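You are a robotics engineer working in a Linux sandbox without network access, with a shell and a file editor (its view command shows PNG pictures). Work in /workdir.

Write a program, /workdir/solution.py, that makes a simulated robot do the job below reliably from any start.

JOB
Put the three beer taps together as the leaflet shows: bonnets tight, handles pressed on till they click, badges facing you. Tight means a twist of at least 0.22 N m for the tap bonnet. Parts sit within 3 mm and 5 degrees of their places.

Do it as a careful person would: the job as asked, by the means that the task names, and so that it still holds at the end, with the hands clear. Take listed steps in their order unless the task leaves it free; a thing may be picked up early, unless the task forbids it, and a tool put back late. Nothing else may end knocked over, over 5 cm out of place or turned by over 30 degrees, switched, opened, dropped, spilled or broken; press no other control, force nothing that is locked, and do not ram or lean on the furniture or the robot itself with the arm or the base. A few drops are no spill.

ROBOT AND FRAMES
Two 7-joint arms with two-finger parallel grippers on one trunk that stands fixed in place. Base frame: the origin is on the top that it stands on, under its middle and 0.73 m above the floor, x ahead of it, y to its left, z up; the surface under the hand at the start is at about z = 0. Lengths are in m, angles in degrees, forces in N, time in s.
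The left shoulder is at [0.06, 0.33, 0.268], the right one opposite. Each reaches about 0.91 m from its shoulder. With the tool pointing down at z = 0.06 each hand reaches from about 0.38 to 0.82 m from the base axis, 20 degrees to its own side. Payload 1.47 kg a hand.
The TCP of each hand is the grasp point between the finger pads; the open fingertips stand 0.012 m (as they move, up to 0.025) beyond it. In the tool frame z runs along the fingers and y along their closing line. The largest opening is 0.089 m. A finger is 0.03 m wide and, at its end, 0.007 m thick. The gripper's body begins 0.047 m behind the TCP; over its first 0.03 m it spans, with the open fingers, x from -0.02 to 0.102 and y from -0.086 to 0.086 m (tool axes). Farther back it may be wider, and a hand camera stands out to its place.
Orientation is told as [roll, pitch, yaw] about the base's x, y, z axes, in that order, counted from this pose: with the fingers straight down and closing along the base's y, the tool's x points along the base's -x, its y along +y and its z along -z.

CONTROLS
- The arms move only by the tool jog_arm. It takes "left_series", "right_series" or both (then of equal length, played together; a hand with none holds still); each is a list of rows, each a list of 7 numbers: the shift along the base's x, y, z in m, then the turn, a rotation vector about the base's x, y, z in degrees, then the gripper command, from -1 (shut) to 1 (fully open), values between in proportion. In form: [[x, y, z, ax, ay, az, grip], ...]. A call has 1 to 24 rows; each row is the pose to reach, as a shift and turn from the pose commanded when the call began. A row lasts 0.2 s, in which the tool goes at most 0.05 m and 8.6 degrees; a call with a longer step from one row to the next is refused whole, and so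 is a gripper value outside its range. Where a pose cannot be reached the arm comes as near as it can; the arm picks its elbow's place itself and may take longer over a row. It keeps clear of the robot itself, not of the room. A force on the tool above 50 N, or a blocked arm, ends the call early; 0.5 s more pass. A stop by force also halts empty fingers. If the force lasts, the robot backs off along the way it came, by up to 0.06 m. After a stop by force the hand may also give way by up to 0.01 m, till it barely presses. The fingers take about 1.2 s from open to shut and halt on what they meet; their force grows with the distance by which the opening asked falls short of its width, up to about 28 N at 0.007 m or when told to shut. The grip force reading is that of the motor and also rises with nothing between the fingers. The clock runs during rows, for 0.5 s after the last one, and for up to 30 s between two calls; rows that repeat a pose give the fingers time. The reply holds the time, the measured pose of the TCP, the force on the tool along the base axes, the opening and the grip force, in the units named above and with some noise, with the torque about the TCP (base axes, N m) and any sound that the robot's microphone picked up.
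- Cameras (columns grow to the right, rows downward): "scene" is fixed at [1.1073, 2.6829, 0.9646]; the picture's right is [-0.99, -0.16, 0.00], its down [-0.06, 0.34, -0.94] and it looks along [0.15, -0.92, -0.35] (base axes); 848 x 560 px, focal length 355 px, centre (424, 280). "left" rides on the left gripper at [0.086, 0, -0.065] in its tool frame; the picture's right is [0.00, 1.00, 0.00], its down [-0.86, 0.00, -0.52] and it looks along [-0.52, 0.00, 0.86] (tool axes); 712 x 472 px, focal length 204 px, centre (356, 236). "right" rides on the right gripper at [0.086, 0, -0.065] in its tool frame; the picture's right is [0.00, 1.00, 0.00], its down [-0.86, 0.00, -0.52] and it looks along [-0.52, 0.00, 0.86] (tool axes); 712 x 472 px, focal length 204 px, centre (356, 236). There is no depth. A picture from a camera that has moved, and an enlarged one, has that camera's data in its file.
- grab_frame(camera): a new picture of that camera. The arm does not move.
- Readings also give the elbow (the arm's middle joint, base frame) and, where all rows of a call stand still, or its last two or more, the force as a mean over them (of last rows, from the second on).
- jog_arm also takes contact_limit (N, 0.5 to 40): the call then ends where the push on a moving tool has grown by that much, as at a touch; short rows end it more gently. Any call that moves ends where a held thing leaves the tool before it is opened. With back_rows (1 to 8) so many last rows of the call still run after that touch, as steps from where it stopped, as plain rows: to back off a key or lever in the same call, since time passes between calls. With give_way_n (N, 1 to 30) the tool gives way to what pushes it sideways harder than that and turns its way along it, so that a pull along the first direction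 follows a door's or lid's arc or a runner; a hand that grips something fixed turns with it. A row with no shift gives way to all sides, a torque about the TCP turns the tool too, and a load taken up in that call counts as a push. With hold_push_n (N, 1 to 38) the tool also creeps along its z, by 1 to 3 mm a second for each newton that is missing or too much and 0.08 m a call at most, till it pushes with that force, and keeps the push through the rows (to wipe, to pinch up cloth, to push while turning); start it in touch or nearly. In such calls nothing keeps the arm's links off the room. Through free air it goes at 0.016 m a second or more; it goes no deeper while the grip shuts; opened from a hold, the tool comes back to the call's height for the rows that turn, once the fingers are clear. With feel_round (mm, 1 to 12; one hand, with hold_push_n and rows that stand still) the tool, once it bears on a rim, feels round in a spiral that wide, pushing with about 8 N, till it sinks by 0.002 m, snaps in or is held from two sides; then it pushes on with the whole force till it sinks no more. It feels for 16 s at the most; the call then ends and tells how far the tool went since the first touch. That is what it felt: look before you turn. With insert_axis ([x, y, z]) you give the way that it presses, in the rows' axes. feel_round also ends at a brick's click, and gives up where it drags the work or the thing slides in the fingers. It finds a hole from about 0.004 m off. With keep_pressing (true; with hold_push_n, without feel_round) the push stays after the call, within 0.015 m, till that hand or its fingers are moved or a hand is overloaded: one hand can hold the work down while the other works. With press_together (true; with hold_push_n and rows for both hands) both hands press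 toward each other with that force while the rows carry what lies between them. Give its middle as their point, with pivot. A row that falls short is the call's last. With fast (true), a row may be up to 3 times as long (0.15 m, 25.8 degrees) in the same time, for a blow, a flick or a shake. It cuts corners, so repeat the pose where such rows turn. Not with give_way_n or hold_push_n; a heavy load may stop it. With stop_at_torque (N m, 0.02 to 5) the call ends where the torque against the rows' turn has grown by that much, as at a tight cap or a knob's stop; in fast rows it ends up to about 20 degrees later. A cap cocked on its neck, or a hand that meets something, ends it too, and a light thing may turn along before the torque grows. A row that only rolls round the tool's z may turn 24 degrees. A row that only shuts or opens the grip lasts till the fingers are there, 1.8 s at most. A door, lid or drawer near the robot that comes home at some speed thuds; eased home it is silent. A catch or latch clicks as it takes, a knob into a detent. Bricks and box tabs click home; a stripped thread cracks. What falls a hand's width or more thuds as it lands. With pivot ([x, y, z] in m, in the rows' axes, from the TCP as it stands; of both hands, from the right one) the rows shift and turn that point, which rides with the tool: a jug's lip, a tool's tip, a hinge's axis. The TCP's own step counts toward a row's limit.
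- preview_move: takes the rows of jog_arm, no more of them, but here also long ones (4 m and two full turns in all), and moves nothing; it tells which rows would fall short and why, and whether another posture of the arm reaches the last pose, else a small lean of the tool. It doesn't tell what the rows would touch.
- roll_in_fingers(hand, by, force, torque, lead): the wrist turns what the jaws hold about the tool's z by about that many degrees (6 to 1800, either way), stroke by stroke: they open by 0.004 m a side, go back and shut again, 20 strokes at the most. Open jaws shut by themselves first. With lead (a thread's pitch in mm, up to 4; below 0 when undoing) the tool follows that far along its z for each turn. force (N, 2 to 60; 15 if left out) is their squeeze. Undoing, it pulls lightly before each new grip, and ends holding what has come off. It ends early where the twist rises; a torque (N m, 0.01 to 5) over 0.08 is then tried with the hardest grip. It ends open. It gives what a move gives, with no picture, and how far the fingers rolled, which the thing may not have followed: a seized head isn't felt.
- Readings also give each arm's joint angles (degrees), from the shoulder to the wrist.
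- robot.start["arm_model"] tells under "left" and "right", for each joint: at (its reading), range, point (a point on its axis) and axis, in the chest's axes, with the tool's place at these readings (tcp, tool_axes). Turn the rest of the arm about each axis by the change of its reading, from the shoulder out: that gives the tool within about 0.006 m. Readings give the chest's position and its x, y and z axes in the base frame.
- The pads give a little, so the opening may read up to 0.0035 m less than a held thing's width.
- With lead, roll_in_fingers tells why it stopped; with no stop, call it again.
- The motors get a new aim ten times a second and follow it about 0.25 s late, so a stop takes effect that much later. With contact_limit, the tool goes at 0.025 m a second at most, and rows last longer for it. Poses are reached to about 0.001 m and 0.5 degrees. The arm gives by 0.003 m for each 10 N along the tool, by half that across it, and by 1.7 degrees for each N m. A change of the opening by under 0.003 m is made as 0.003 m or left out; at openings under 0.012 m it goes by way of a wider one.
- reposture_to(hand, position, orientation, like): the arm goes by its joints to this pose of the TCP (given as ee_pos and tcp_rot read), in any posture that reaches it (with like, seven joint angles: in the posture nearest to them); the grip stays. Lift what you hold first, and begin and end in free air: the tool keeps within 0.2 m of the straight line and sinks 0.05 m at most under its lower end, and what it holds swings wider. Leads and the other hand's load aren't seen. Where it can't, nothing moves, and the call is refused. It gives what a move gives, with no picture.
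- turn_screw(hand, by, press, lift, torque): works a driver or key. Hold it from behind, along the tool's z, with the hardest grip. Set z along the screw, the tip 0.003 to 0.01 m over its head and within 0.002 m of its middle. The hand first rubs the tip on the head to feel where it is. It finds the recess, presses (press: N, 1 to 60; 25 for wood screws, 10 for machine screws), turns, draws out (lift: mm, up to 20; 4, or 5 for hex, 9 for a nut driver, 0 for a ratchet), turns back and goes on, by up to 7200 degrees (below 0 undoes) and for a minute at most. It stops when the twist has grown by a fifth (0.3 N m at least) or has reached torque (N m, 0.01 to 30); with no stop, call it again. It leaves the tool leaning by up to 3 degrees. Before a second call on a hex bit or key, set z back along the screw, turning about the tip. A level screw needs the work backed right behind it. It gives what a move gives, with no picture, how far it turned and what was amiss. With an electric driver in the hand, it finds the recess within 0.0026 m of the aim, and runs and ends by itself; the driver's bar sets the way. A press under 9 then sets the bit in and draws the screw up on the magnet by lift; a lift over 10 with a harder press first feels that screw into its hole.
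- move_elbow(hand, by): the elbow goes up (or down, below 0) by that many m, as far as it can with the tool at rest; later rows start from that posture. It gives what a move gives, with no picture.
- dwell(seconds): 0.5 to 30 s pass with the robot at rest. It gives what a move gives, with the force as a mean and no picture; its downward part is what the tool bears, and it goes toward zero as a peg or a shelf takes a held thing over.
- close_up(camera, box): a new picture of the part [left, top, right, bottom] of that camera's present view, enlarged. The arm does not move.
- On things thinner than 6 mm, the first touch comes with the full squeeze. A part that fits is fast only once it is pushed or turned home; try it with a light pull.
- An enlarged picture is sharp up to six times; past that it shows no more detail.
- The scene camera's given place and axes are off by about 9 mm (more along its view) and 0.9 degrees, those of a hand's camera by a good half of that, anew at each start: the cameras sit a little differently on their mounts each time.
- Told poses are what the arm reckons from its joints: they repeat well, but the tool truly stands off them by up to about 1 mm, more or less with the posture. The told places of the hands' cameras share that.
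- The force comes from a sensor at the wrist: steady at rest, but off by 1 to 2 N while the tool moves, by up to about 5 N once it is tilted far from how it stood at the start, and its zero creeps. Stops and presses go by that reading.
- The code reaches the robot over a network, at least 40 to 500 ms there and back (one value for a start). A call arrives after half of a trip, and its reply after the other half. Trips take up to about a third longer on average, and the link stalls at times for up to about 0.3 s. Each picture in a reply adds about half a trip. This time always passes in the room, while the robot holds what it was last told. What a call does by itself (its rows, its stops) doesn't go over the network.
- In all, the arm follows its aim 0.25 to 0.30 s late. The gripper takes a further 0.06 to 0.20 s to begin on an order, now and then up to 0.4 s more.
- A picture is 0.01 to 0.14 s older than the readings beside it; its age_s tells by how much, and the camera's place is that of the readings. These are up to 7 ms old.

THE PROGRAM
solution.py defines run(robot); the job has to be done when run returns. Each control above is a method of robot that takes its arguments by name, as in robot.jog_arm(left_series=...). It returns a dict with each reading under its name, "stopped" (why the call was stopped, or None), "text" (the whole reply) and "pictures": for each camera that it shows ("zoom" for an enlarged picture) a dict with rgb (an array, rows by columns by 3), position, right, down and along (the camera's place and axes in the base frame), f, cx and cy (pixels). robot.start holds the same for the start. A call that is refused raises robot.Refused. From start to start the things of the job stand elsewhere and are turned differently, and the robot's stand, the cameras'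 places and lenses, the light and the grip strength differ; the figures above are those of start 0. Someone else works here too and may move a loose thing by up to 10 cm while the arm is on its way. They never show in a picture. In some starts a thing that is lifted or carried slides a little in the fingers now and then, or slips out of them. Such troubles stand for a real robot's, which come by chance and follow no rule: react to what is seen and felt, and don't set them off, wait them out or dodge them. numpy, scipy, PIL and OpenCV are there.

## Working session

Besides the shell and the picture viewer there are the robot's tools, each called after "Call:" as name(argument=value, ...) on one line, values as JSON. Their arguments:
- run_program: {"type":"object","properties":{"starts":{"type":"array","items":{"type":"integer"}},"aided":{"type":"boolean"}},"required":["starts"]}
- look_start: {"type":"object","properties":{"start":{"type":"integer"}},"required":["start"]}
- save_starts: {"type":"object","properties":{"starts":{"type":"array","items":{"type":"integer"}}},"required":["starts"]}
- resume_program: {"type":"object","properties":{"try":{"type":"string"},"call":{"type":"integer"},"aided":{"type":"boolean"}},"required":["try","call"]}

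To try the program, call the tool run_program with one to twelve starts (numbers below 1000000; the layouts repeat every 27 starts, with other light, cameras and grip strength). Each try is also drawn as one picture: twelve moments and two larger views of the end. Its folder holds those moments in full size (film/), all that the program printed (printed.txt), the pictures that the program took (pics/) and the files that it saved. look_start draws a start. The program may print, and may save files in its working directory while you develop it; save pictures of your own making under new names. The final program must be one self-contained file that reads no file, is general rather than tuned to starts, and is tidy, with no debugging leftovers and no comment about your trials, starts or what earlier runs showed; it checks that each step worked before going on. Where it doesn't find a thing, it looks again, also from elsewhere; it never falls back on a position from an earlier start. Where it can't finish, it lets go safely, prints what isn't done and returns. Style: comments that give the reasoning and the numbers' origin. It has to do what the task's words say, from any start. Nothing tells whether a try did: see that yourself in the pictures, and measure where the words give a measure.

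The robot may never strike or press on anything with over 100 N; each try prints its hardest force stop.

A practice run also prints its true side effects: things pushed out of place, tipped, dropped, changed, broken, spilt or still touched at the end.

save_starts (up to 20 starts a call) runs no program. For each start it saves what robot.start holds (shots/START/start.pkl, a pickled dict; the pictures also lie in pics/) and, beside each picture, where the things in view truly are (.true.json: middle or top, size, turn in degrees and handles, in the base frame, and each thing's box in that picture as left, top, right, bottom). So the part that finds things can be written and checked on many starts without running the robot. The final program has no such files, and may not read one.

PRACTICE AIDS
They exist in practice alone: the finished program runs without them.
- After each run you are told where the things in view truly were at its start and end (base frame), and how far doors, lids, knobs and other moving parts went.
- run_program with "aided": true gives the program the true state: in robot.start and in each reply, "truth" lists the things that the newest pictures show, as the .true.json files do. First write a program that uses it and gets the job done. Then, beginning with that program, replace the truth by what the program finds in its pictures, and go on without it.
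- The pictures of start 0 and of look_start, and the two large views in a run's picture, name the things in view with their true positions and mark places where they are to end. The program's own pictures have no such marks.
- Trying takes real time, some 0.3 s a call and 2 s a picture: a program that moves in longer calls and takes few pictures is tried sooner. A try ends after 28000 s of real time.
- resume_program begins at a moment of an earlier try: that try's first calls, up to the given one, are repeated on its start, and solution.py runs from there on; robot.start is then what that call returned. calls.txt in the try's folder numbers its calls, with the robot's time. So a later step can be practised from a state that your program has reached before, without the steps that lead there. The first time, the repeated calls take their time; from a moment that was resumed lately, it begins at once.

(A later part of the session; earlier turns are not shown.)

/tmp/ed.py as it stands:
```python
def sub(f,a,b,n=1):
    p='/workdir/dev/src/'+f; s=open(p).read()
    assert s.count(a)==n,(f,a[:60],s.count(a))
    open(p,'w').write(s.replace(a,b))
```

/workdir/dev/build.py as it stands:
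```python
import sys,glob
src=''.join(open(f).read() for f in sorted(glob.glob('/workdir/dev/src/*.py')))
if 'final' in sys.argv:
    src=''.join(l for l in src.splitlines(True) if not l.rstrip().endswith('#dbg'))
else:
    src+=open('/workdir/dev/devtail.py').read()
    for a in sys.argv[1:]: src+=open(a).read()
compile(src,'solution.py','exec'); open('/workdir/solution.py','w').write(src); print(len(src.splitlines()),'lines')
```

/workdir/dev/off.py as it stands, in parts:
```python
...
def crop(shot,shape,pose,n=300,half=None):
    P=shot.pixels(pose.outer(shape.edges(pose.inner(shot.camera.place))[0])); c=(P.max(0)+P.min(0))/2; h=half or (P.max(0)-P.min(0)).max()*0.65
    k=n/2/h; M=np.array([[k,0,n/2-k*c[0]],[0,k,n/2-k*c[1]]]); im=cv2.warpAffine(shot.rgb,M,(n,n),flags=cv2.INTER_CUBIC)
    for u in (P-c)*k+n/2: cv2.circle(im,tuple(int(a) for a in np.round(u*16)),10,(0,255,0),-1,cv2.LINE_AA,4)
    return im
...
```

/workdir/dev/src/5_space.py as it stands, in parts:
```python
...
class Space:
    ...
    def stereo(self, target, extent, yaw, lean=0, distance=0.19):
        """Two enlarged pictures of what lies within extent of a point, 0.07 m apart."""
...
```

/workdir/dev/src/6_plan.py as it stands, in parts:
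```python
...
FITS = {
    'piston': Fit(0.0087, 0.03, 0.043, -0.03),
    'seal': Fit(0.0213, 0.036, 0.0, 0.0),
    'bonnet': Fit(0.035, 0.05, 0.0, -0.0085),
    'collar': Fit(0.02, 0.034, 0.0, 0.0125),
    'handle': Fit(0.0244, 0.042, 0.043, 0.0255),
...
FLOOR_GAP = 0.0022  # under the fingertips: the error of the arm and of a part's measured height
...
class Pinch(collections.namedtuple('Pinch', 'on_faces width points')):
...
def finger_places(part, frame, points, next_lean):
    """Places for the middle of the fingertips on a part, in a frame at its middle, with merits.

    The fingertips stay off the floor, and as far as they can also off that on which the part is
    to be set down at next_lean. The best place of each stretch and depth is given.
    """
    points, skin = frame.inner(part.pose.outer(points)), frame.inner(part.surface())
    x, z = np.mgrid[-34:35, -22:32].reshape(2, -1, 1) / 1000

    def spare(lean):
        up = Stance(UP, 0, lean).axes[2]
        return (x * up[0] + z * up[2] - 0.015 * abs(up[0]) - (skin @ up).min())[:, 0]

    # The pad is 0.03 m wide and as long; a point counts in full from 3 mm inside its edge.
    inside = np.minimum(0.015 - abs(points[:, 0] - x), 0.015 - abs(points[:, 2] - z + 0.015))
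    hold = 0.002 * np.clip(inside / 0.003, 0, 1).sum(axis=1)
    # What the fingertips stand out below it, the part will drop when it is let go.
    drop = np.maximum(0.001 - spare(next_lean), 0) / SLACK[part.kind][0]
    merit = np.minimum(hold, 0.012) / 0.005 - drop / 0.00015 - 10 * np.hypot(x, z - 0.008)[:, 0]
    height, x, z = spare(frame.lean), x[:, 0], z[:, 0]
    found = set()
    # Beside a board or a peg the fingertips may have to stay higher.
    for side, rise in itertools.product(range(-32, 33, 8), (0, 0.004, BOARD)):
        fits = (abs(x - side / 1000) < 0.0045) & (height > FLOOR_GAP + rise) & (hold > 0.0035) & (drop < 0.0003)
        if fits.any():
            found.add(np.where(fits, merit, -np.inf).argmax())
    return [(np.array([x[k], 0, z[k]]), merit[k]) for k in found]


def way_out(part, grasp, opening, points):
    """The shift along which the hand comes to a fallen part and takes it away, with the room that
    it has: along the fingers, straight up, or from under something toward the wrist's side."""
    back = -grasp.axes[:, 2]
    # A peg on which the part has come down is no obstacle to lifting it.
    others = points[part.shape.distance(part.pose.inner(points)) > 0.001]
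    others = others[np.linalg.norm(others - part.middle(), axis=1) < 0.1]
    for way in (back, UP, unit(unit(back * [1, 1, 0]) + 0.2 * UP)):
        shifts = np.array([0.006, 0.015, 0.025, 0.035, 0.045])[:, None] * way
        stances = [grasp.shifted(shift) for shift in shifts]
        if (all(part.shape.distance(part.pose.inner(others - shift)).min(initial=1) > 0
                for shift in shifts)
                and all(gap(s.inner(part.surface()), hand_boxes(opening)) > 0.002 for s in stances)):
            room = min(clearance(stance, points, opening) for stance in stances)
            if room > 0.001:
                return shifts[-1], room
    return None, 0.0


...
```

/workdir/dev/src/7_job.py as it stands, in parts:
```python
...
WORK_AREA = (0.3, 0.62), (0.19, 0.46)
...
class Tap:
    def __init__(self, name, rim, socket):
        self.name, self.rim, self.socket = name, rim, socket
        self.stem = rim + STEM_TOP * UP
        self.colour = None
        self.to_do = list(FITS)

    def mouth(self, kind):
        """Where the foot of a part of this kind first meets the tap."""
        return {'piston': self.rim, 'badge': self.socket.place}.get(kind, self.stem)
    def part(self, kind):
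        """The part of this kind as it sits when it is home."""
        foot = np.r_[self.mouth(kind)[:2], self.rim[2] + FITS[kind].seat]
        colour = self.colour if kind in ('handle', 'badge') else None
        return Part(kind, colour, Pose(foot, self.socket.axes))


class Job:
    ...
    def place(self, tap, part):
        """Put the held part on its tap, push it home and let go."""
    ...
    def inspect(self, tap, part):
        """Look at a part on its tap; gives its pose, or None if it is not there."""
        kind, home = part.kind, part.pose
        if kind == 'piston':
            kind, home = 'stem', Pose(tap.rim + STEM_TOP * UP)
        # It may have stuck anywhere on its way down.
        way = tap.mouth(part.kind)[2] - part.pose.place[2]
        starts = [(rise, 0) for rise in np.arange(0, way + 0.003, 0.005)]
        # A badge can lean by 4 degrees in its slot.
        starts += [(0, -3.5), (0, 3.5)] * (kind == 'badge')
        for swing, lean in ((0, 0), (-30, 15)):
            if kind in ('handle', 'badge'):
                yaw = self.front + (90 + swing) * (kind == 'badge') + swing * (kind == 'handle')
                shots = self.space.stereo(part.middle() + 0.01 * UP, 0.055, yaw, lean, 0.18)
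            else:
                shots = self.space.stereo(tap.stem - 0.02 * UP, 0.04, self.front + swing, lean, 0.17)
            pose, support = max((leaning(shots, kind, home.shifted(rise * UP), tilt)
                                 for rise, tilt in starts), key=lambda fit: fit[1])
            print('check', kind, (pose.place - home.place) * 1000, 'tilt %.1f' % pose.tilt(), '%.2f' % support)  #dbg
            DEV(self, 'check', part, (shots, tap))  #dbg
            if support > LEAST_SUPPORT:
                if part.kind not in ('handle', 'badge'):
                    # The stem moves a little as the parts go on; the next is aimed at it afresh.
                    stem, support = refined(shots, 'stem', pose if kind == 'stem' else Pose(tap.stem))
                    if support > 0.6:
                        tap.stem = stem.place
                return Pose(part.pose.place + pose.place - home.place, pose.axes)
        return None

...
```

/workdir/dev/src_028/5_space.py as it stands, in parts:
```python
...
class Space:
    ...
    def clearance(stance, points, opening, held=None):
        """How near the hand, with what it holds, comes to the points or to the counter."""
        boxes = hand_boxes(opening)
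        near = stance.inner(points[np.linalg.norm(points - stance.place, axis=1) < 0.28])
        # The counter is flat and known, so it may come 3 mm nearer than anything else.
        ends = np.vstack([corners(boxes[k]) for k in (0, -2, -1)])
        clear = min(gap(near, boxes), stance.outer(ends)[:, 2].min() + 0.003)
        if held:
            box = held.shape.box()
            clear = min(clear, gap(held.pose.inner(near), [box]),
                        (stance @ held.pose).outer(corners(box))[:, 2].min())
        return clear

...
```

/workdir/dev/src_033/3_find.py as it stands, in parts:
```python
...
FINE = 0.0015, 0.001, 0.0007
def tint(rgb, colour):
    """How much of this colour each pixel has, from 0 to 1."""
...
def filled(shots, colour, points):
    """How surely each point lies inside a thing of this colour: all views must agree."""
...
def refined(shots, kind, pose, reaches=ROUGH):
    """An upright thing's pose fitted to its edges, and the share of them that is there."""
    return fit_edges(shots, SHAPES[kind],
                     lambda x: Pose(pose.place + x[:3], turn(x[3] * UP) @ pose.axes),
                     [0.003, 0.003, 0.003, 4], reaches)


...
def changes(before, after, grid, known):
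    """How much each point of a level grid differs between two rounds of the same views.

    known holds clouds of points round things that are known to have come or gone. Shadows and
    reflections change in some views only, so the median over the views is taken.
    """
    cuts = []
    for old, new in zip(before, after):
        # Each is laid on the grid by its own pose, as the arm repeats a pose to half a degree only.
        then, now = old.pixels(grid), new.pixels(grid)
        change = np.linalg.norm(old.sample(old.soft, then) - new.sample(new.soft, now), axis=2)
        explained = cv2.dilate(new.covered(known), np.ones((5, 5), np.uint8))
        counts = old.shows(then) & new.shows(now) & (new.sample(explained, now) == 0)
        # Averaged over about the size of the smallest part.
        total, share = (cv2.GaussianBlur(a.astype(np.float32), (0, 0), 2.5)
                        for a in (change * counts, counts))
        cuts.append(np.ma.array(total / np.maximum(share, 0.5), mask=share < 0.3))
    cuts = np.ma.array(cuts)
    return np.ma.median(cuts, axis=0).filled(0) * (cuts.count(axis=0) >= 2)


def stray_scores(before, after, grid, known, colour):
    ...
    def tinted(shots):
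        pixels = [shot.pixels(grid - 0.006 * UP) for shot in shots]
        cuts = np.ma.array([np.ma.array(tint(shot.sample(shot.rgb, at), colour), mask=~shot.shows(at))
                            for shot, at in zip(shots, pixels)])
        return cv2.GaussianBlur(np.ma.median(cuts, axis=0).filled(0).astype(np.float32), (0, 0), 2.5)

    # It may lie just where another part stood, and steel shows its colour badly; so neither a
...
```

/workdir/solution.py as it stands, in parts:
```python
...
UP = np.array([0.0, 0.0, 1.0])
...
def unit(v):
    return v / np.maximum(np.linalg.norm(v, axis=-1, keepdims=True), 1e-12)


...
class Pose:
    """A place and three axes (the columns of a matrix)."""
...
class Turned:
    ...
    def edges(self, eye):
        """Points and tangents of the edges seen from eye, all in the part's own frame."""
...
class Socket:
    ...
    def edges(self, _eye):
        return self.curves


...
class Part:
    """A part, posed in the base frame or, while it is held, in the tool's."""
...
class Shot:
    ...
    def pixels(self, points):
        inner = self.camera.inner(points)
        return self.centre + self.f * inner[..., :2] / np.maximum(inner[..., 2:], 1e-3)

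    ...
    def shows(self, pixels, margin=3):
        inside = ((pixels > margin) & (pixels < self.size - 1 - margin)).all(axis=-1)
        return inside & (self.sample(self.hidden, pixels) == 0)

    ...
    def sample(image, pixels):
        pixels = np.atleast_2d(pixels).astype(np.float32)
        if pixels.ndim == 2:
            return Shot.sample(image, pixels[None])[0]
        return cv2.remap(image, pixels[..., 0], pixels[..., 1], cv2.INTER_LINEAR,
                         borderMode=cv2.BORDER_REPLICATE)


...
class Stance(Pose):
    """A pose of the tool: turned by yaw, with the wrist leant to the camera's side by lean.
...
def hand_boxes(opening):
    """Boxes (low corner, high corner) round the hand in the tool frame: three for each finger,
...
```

```bash
cd /workdir && cp -r dev/src dev/src_035a && cat /tmp/ed.py && python3 dev/build.py final && awk 'length>100{print FILENAME": "FNR": "length": "$0}' solution.py; python3 -m pyflakes solution.py 2>&1 | head; python3 -m pycodestyle --version 2>&1 | head -1; cat /tmp/odd.sh; cat dev/dry.py
```

```text
def sub(f,a,b,n=1):
    p='/workdir/dev/src/'+f; s=open(p).read()
    assert s.count(a)==n,(f,a[:60],s.count(a))
    open(p,'w').write(s.replace(a,b))
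2309 lines
solution.py: 719: 103:               [(tilt, roll) for tilt in (75, 90, 105) for roll in (-16, 0, 16)] + [(55, 0), (125, 0)]),
solution.py: 751: 102:         cuts = np.ma.array([np.ma.array(tint(shot.sample(shot.rgb, at), colour), mask=~shot.shows(at))
solution.py: 753: 101:         return cv2.GaussianBlur(np.ma.median(cuts, axis=0).filled(0).astype(np.float32), (0, 0), 2.5)
solution.py: 830: 102:         return support * sum(len(shot.edges(shape, pose)[0]) for shot in shots) ** 0.25, support, pose
solution.py: 1236: 101:     hubs = [Stance([0.33, np.clip(end.place[1], 0.45, 0.75), 0.3], end.yaw) for end in (start, goal)]
solution.py: 1495: 112:         fits = (abs(x - side / 1000) < 0.0045) & (height > FLOOR_GAP + rise) & (hold > 0.0035) & (drop < 0.0003)
solution.py: 1513: 101:                 and all(gap(s.inner(part.surface()), hand_boxes(opening)) > 0.002 for s in stances)):
solution.py: 1702: 101:             socket, _ = refined([shot for swing, shot in near if swing >= 0], 'socket', socket, FINE)
solution.py: 1707: 101:         for x, y, lean in ((-0.07, 0.06, 15), (-0.08, 0.13, 10), (-0.04, 0, 25), (-0.06, -0.05, 15)):
solution.py: 1921: 101:         """Places on the counter or on a board with no edge nearby, the roomy and near ones first."""
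solution.py: 1927: 105:         room *= (abs(grid[..., :2] - WORK_AREA[0]) < np.subtract(WORK_AREA[1], (0.07, 0.12))).all(axis=2)
solution.py: 2156: 101:                 shots = self.space.stereo(tap.stem - 0.02 * UP, 0.04, self.front + swing, lean, 0.17)
solution.py: 2162: 102:                     stem, support = refined(shots, 'stem', pose if kind == 'stem' else Pose(tap.stem))
python3.13: No module named pyflakes
python3.13: No module named pycodestyle
grep -v "fallen \[" runs/$1/printed.txt | cut -c1-170 | grep -v -E "^(located|last look|grip|held|     truth|down|   flipped|   print|mount|tap|colours|=====|seated|check|twist|stock 18|real|   spot|  *$)" | head -${2:-30}
exec(open('/workdir/dev/off.py').read())
# dry run of the planner with a fake hand and true places
class Fake:
    def __init__(s): s.stance=s.pose=Stance([.3,.8,.3],-240); s.width=.03; s.camera=Pose([.0862,0,-.0653]); s.n=0
    def go(s,g,step=0): s.stance=s.pose=g; s.n+=1
    def untwist(s): pass
def setup(st):
    job=Job.__new__(Job); job.hand=h=Fake(); job.space=sp=Space(h); font=Pose([.26,.64,0]); sp.fixed=font_surface(font); job.front=-180
    for t in truth(st):
        k=[k for k in FITS if k in t['name']]
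        if k: sp.loose.append(Part(k[0],None,Pose([*t['centre'][:2],.008],turn((t['yaw']-90)*UP))))
    sp.fixed=np.vstack([sp.fixed,*map(stand_surface,sp.loose)])
    job.taps=[Tap(n,np.array([.26,y,.106]),Pose([.19,y,.117])) for n,y in zip('lmr',(.55,.64,.73))]
    return job,h,sp
if __name__=='__main__':
  print([comfortable(Stance(v[:3],*v[3:])) for vs in VIEWS for v in vs])
  for st in map(int,sys.argv[1:]):
    job,h,sp=setup(st)
    t0=time.time(); out=[]
    for kind in FITS:
        for i,p in enumerate(sorted([p for p in sp.loose if p.kind==kind],key=lambda p:-norm(p.pose.place[:2]-SHOULDER[:2]))):
          try:
            tap=job.taps[i]; part=tap.part(kind)
            h.width=FITS[kind].opening; g=standing_grasps(sp,p)[0]; h.n=0
            sp.travel(sp.viewpoint(p.middle(),g.yaw,g.lean,.19,.07)); v=sp.viewpoint(p.middle(),g.yaw,g.lean); sp.travel(v)
            if kind=='badge':
                m=p.pose.outer(.049*UP); sp.travel(sp.viewpoint(m,wrapped(heading(p.pose.axes[:,0])+180,outward(m)),20,.17))
            sp.travel(g.backed(fingertip(FITS[kind].width)-g.inner(p.surface())[:,2].min()+.018))
            cl=clearance(g,sp.obstacles(p),h.width)
            sp.loose.remove(p); sp.held=Part(kind,None,g.inverse()@p.pose); h.width=FITS[kind].width; h.go(g.shifted(.03*UP))
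            sp.travel(job.placing(tap.mouth(kind)+.024*UP)); h.go(job.placing(part.pose.place)); sp.held=None; sp.mounted.append(part); h.width=FITS[kind].opening; job.rise(tap,part)
            if kind in('handle','badge'): a=(part.middle()+.01*UP,job.front+90*(kind=='badge'),0,.18)
            else: a=(tap.stem-.02*UP,job.front,0,.17)
            for side in (.07,0): sp.travel(sp.viewpoint(*a,side))
            if kind=='badge':
                m=part.pose.outer(.049*UP); v=sp.viewpoint(m,wrapped(215,outward(m)),20,.17); sp.travel(v)
            out.append('%s %.0f/%.0f/%.0f c%.0f n%d'%(kind[:3],g.yaw,g.lean,v.lean,cl*1000,h.n))
          except Exception as e: out.append('!!! %s %r'%(kind,e)); sp.held=None
        h.width=.0889
        for v in VIEWS[0]:
            try: sp.travel(Stance(v[:3],*v[3:]))
            except Trouble as e: out.append('!!! view %s %s'%(kind,v))
    print(st,out,'%.1f'%(time.time()-t0),flush=True)
```

```bash
cd /workdir && ls runs/034_start28 runs/034_start28/pics | head -60; ls runs | tail -20; df -h /workdir | tail -1
```

```text
runs/034_start28:
calls.txt
film
film.png
identify1130.pkl
identify1197.pkl
identify195.pkl
identify217.pkl
identify254.pkl
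identify289.pkl
identify297.pkl
identify317.pkl
identify326.pkl
identify337.pkl
identify347.pkl
identify369.pkl
identify403.pkl
identify439.pkl
log.pkl
pics
printed.txt
search185.pkl
search279.pkl
solution.py
views.pkl

runs/034_start28/pics:
000_left.json
000_left.png
000_right.json
000_right.png
000_scene.json
000_scene.png
002_left.json
002_left.png
005_left.json
005_left.png
007_left.json
007_left.png
010_left.json
010_left.png
013_left.json
013_left.png
016_left.json
016_left.png
020_left.json
020_left.png
022_left.json
022_left.png
025_left.json
025_left.png
028_zoom.json
028_zoom.png
030_zoom.json
030_zoom.png
031_left.json
031_left.png
034_zoom.json
034_zoom.png
035_left.json
032_start31
032_start33
032_start35
032_start39
032_start41
032_start43
032_start7
033_start19
033_start28
033_start29
033_start31
033_start39
033_start41
033_start7
033_start71
034_start19
034_start28
034_start31
034_start55
034_start66
/dev/vda        252G   11G   71G  13% /
```

```bash
cd /workdir && cat > /tmp/e36.py <<'EOF'
exec(open('/tmp/ed.py').read())
sub('3_find.py','''              [(tilt, roll) for tilt in (75, 90, 105) for roll in (-16, 0, 16)] + [(55, 0), (125, 0)]),
''','''              [*itertools.product((75, 90, 105), (-16, 0, 16)), (55, 0), (125, 0)]),
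''')
sub('3_find.py','''        pixels = [shot.pixels(grid - 0.006 * UP) for shot in shots]
        cuts = np.ma.array([np.ma.array(tint(shot.sample(shot.rgb, at), colour), mask=~shot.shows(at))
                            for shot, at in zip(shots, pixels)])
        return cv2.GaussianBlur(np.ma.median(cuts, axis=0).filled(0).astype(np.float32), (0, 0), 2.5)
''','''        cuts = []
        for shot in shots:
            at = shot.pixels(grid - 0.006 * UP)
            cuts.append(np.ma.array(tint(shot.sample(shot.rgb, at), colour), mask=~shot.shows(at)))
        plan = np.ma.median(np.ma.array(cuts), axis=0).filled(0)
        return cv2.GaussianBlur(plan.astype(np.float32), (0, 0), 2.5)
''')
sub('3_find.py','''        return support * sum(len(shot.edges(shape, pose)[0]) for shot in shots) ** 0.25, support, pose
''','''        in_view = sum(len(shot.edges(shape, pose)[0]) for shot in shots)
        return support * in_view ** 0.25, support, pose
''')
sub('5_space.py','''    hubs = [Stance([0.33, np.clip(end.place[1], 0.45, 0.75), 0.3], end.yaw) for end in (start, goal)]
''','''    hubs = [Stance([0.33, np.clip(end.place[1], 0.45, 0.75), 0.3], end.yaw)
            for end in (start, goal)]
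''')
sub('6_plan.py','''        fits = (abs(x - side / 1000) < 0.0045) & (height > FLOOR_GAP + rise) & (hold > 0.0035) & (drop < 0.0003)
''','''        fits = firm & (abs(x - side / 1000) < 0.0045) & (height > FLOOR_GAP + rise)
''')
sub('6_plan.py','''    height, x, z = spare(frame.lean), x[:, 0], z[:, 0]
''','''    firm = (hold > 0.0035) & (drop < 0.0003)
    height, x, z = spare(frame.lean), x[:, 0], z[:, 0]
''')
sub('6_plan.py','''    for way in (back, UP, unit(unit(back * [1, 1, 0]) + 0.2 * UP)):
''','''    boxes = hand_boxes(opening)
    for way in (back, UP, unit(unit(back * [1, 1, 0]) + 0.2 * UP)):
''')
sub('6_plan.py','''hand_boxes(opening)) > 0.002 for s in stances)):''','''boxes) > 0.002 for s in stances)):''')
sub('7_job.py','''            socket, _ = refined([shot for swing, shot in near if swing >= 0], 'socket', socket, FINE)
''','''            socket, _ = refined([shot for swing, shot in near if swing >= 0], 'socket', socket,
                                FINE)
''')
sub('7_job.py','''        for x, y, lean in ((-0.07, 0.06, 15), (-0.08, 0.13, 10), (-0.04, 0, 25), (-0.06, -0.05, 15)):
''','''        """Read the taps' colours, looking over the font from one place after another."""
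        for x, y, lean in ((-0.07, 0.06, 15), (-0.08, 0.13, 10), (-0.04, 0, 25),
                           (-0.06, -0.05, 15)):
''')
sub('7_job.py','''"""Places on the counter or on a board with no edge nearby, the roomy and near ones first."""''','''"""Places on the counter or a board with no edge nearby, the roomy and near ones first."""''')
sub('7_job.py','''        room *= (abs(grid[..., :2] - WORK_AREA[0]) < np.subtract(WORK_AREA[1], (0.07, 0.12))).all(axis=2)
''','''        middle, half = np.array(WORK_AREA)
        room *= (abs(grid[..., :2] - middle) < half - (0.07, 0.12)).all(axis=2)
''')
sub('7_job.py','''        for swing, lean in ((0, 0), (-30, 15)):
            if kind in ('handle', 'badge'):
                yaw = self.front + (90 + swing) * (kind == 'badge') + swing * (kind == 'handle')
                shots''','''        for swing, lean in ((0, 0), (-30, 15)):
            # A badge's lean shows best from its edge.
            yaw = self.front + swing + 90 * (kind == 'badge')
            if kind in ('handle', 'badge'):
                shots''')
sub('7_job.py','''self.space.stereo(tap.stem - 0.02 * UP, 0.04, self.front + swing, lean, 0.17)''','''self.space.stereo(tap.stem - 0.02 * UP, 0.04, yaw, lean, 0.17)''')
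sub('7_job.py','''                    stem, support = refined(shots, 'stem', pose if kind == 'stem' else Pose(tap.stem))
''','''                    stem = pose if kind == 'stem' else Pose(tap.stem)
                    stem, support = refined(shots, 'stem', stem)
''')
# second pass: the part may be on its tap already
sub('7_job.py','''        self.to_do = list(FITS)

''','''        self.to_do = list(FITS)
        self.parts = {}

''')
sub('7_job.py','''        return Part(kind, colour, Pose(foot, self.socket.axes))
''','''        return self.parts.setdefault(kind, Part(kind, colour, Pose(foot, self.socket.axes)))
''')
EOF
python3 /tmp/e36.py && python3 dev/build.py final && awk 'length>100{print FILENAME": "FNR": "length": "$0}' solution.py
cat > /tmp/unused.py <<'EOF'
import ast,re,collections
src=open('/workdir/solution.py').read(); t=ast.parse(src)
words=collections.Counter(re.findall(r'[A-Za-z_]\w*',re.sub(r'#.*','',src)))
for n in ast.walk(t):
    if isinstance(n,(ast.FunctionDef,ast.ClassDef)) and words[n.name]<2 and not n.name.startswith('__'): print('unused def',n.name)
    if isinstance(n,ast.FunctionDef):
        st={x.id for x in ast.walk(n) if isinstance(x,ast.Name) and isinstance(x.ctx,ast.Store)}|{a.arg for a in n.args.args}
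        ld={x.id for x in ast.walk(n) if isinstance(x,ast.Name) and isinstance(x.ctx,ast.Load)}
        u=[x for x in st-ld if not x.startswith('_') and x!='self']
        if u: print('unused local',n.name,u)
for n in t.body:
    if isinstance(n,ast.Assign):
        for x in ast.walk(n):
            if isinstance(x,ast.Name) and isinstance(x.ctx,ast.Store) and words[x.id]<2: print('unused const',x.id)
at={x.attr for x in ast.walk(t) if isinstance(x,ast.Attribute) and isinstance(x.ctx,ast.Store)}
al={x.attr for x in ast.walk(t) if isinstance(x,ast.Attribute) and isinstance(x.ctx,ast.Load)}
print('attrs never read',at-al)
import builtins
defined={x.id for x in ast.walk(t) if isinstance(x,ast.Name) and isinstance(x.ctx,ast.Store)}|{n.name for n in ast.walk(t) if isinstance(n,(ast.FunctionDef,ast.ClassDef))}|{a.arg for a in ast.walk(t) if isinstance(a,ast.arg)}|{a.asname or a.name for n in ast.walk(t) if isinstance(n,(ast.Import,ast.ImportFrom)) for a in n.names}|{h.name for h in ast.walk(t) if isinstance(h,ast.ExceptHandler)}
print('undefined',{x.id for x in ast.walk(t) if isinstance(x,ast.Name)}-defined-set(dir(builtins)))
EOF
python3 /tmp/unused.py; grep -n "print(" solution.py
```

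```text
2322 lines
unused def run
attrs never read set()
undefined set()
1844:    def shows_print(self, pose, swing):
1856:                if self.shows_print(pose, swing):
1995:            print(f'A {part.kind} lies where the fingers cannot get at it.')
2266:                    return kind != 'badge' or any(self.shows_print(seen, s) for s in (35, -35))
2273:                print(f'{kind} of the {tap.name} tap: {trouble}')
2314:        print(f'Stopped: {trouble}')
2318:            print(f'Not done on the {tap.name} tap: {", ".join(tap.to_do)}.')
2320:        print('Not done: no part has been put on.')
2322:        print('All three taps are put together.')
```

```bash
cd /workdir && ls runs/034_start66/pics | sed -n 20,60p | tr '\n' ' '; head -60 runs/034_start66/calls.txt | cut -c1-150
```

```text
019_left.png 021_left.json 021_left.png 024_left.json 024_left.png 027_zoom.json 027_zoom.png 029_zoom.json 029_zoom.png 030_left.json 030_left.png 032_zoom.json 032_zoom.png 033_left.json 033_left.png 036_zoom.json 036_zoom.png 037_left.json 037_left.png 040_zoom.json 040_zoom.png 043_zoom.json 043_zoom.png 047_zoom.json 047_zoom.png 051_zoom.json 051_zoom.png 053_zoom.json 053_zoom.png 057_zoom.json 057_zoom.png 069_zoom.json 069_zoom.png 083_zoom.json 083_zoom.png 085_zoom.json 085_zoom.png 088_zoom.json 088_zoom.png 092_zoom.json 092_zoom.png 1 2.2 s jog_arm
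2 2.3 s grab_frame
3 5.3 s jog_arm
4 5.4 s grab_frame
5 8.5 s jog_arm
6 8.6 s grab_frame
7 10.2 s jog_arm
8 10.3 s grab_frame
9 11.5 s reposture_to
10 13.5 s jog_arm
11 13.6 s grab_frame
12 15.5 s jog_arm
13 15.6 s grab_frame
14 16.8 s reposture_to
15 18.8 s jog_arm
16 18.8 s grab_frame
17 20.5 s jog_arm
18 20.6 s grab_frame
19 23.1 s jog_arm
20 23.2 s grab_frame
21 28.3 s jog_arm
22 28.4 s close_up
23 30.9 s jog_arm
24 31.0 s close_up
25 31.1 s grab_frame
26 32.8 s jog_arm
27 32.9 s close_up
28 33.0 s grab_frame
29 34.8 s jog_arm
30 34.8 s close_up
31 35.0 s grab_frame
32 37.3 s jog_arm
33 39.5 s jog_arm
34 39.6 s close_up
35 41.1 s jog_arm
36 41.2 s close_up
37 70.3 s jog_arm
38 72.5 s jog_arm
39 72.6 s close_up
40 74.3 s jog_arm
41 77.7 s jog_arm
42 77.8 s close_up
43 79.3 s jog_arm
44 79.4 s close_up
45 80.2 s preview_move
46 81.2 s jog_arm
47 82.3 s jog_arm
48 82.3 s close_up
49 85.3 s jog_arm
50 86.3 s jog_arm
51 87.3 s jog_arm
52 88.3 s jog_arm
53 89.5 s jog_arm
54 90.7 s jog_arm
55 92.5 s jog_arm
56 94.1 s jog_arm
57 95.3 s jog_arm
58 95.4 s close_up
59 96.5 s jog_arm
60 97.5 s jog_arm
```

View /workdir/runs/034_start66/pics/040_zoom.png

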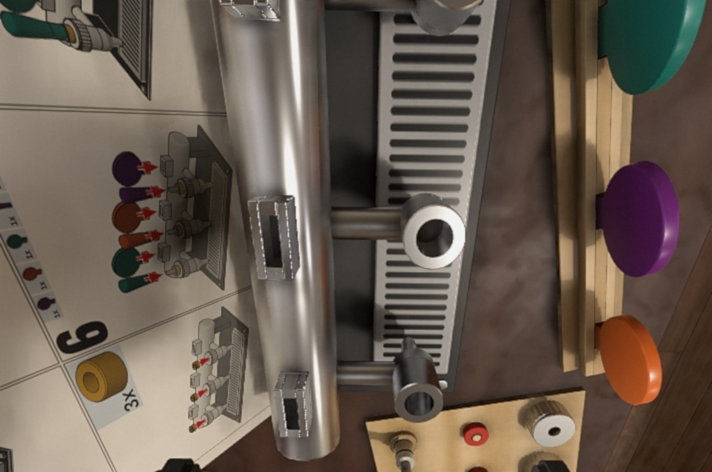

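View /workdir/runs/034_start66/film.png

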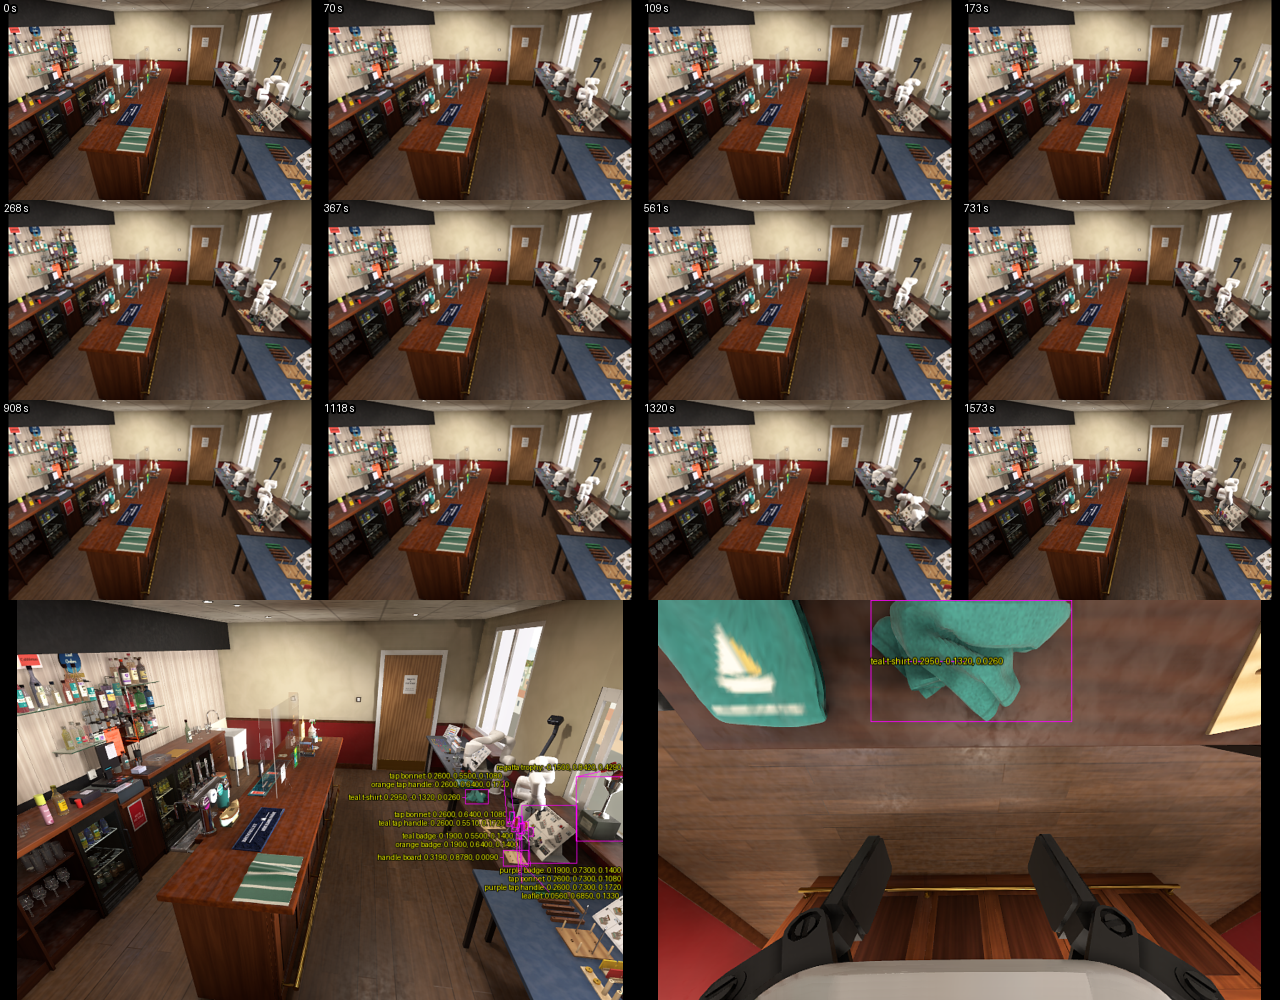

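```bash
cd /workdir && ls dev/*.png /tmp/*.png 2>/dev/null | head -40; python3 -c "
from PIL import Image
im=Image.open('runs/034_start66/pics/036_zoom.png'); print(im.size); im.resize((1424,944),Image.LANCZOS).save('/tmp/leaf_a.png')
im=Image.open('runs/034_start66/pics/040_zoom.png').crop((60,110,250,310)).rotate(-90,expand=True); im.resize((1000,950),Image.LANCZOS).save('/tmp/leaf_b.png')
"
```

```text
/tmp/a.png
/tmp/b.png
/tmp/v.png
/tmp/v1.png
(712, 472)
```

View /tmp/leaf_b.png

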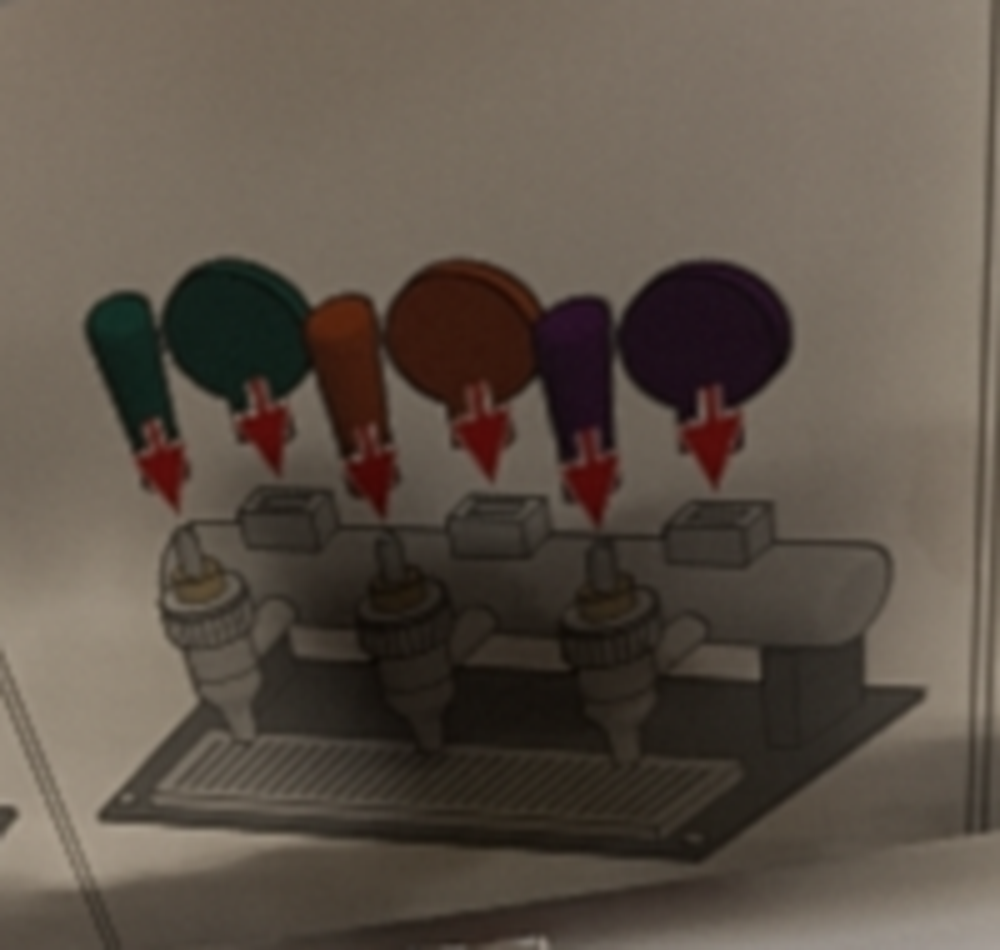

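```bash
cd /workdir && python3 dev/build.py && timeout 500 python3 dev/dry.py 0 9 2>&1 | cut -c1-600
```

```text
2424 lines
[True, True, True, True, True, True, True, True, True, True, True, True]
0 ['pis -173/15/15 c17 n10', 'pis -189/20/20 c15 n10', 'pis -210/20/20 c33 n11', 'sea -183/0/5 c14 n11', 'sea -196/0/10 c14 n11', 'sea -211/5/10 c14 n12', 'bon -244/0/0 c14 n10', 'bon -212/0/0 c15 n10', 'col -142/0/0 c14 n11', 'col -159/0/0 c14 n11', 'col -101/0/0 c12 n13', 'han -121/0/0 c19 n12', 'han -123/0/0 c37 n10', 'bad -96/0/20 c47 n15', 'bad -96/0/20 c46 n17', 'bad -96/0/20 c48 n16'] 17.1
9 ['pis -162/5/10 c22 n11', 'pis -172/15/20 c19 n10', 'pis -187/25/25 c32 n11', 'sea -175/0/0 c14 n11', 'sea -185/0/10 c14 n10', 'sea -199/10/15 c14 n12', 'bon -148/0/0 c15 n12', 'bon -206/0/5 c15 n11', 'col -157/0/0 c14 n11', 'col -173/0/0 c13 n11', 'col -128/-5/-5 c14 n11', 'han -122/0/0 c27 n12', 'han -122/0/0 c37 n10', 'bad -90/0/20 c47 n16', 'bad -90/0/20 c47 n17', 'bad -90/0/20 c48 n16'] 17.6
```

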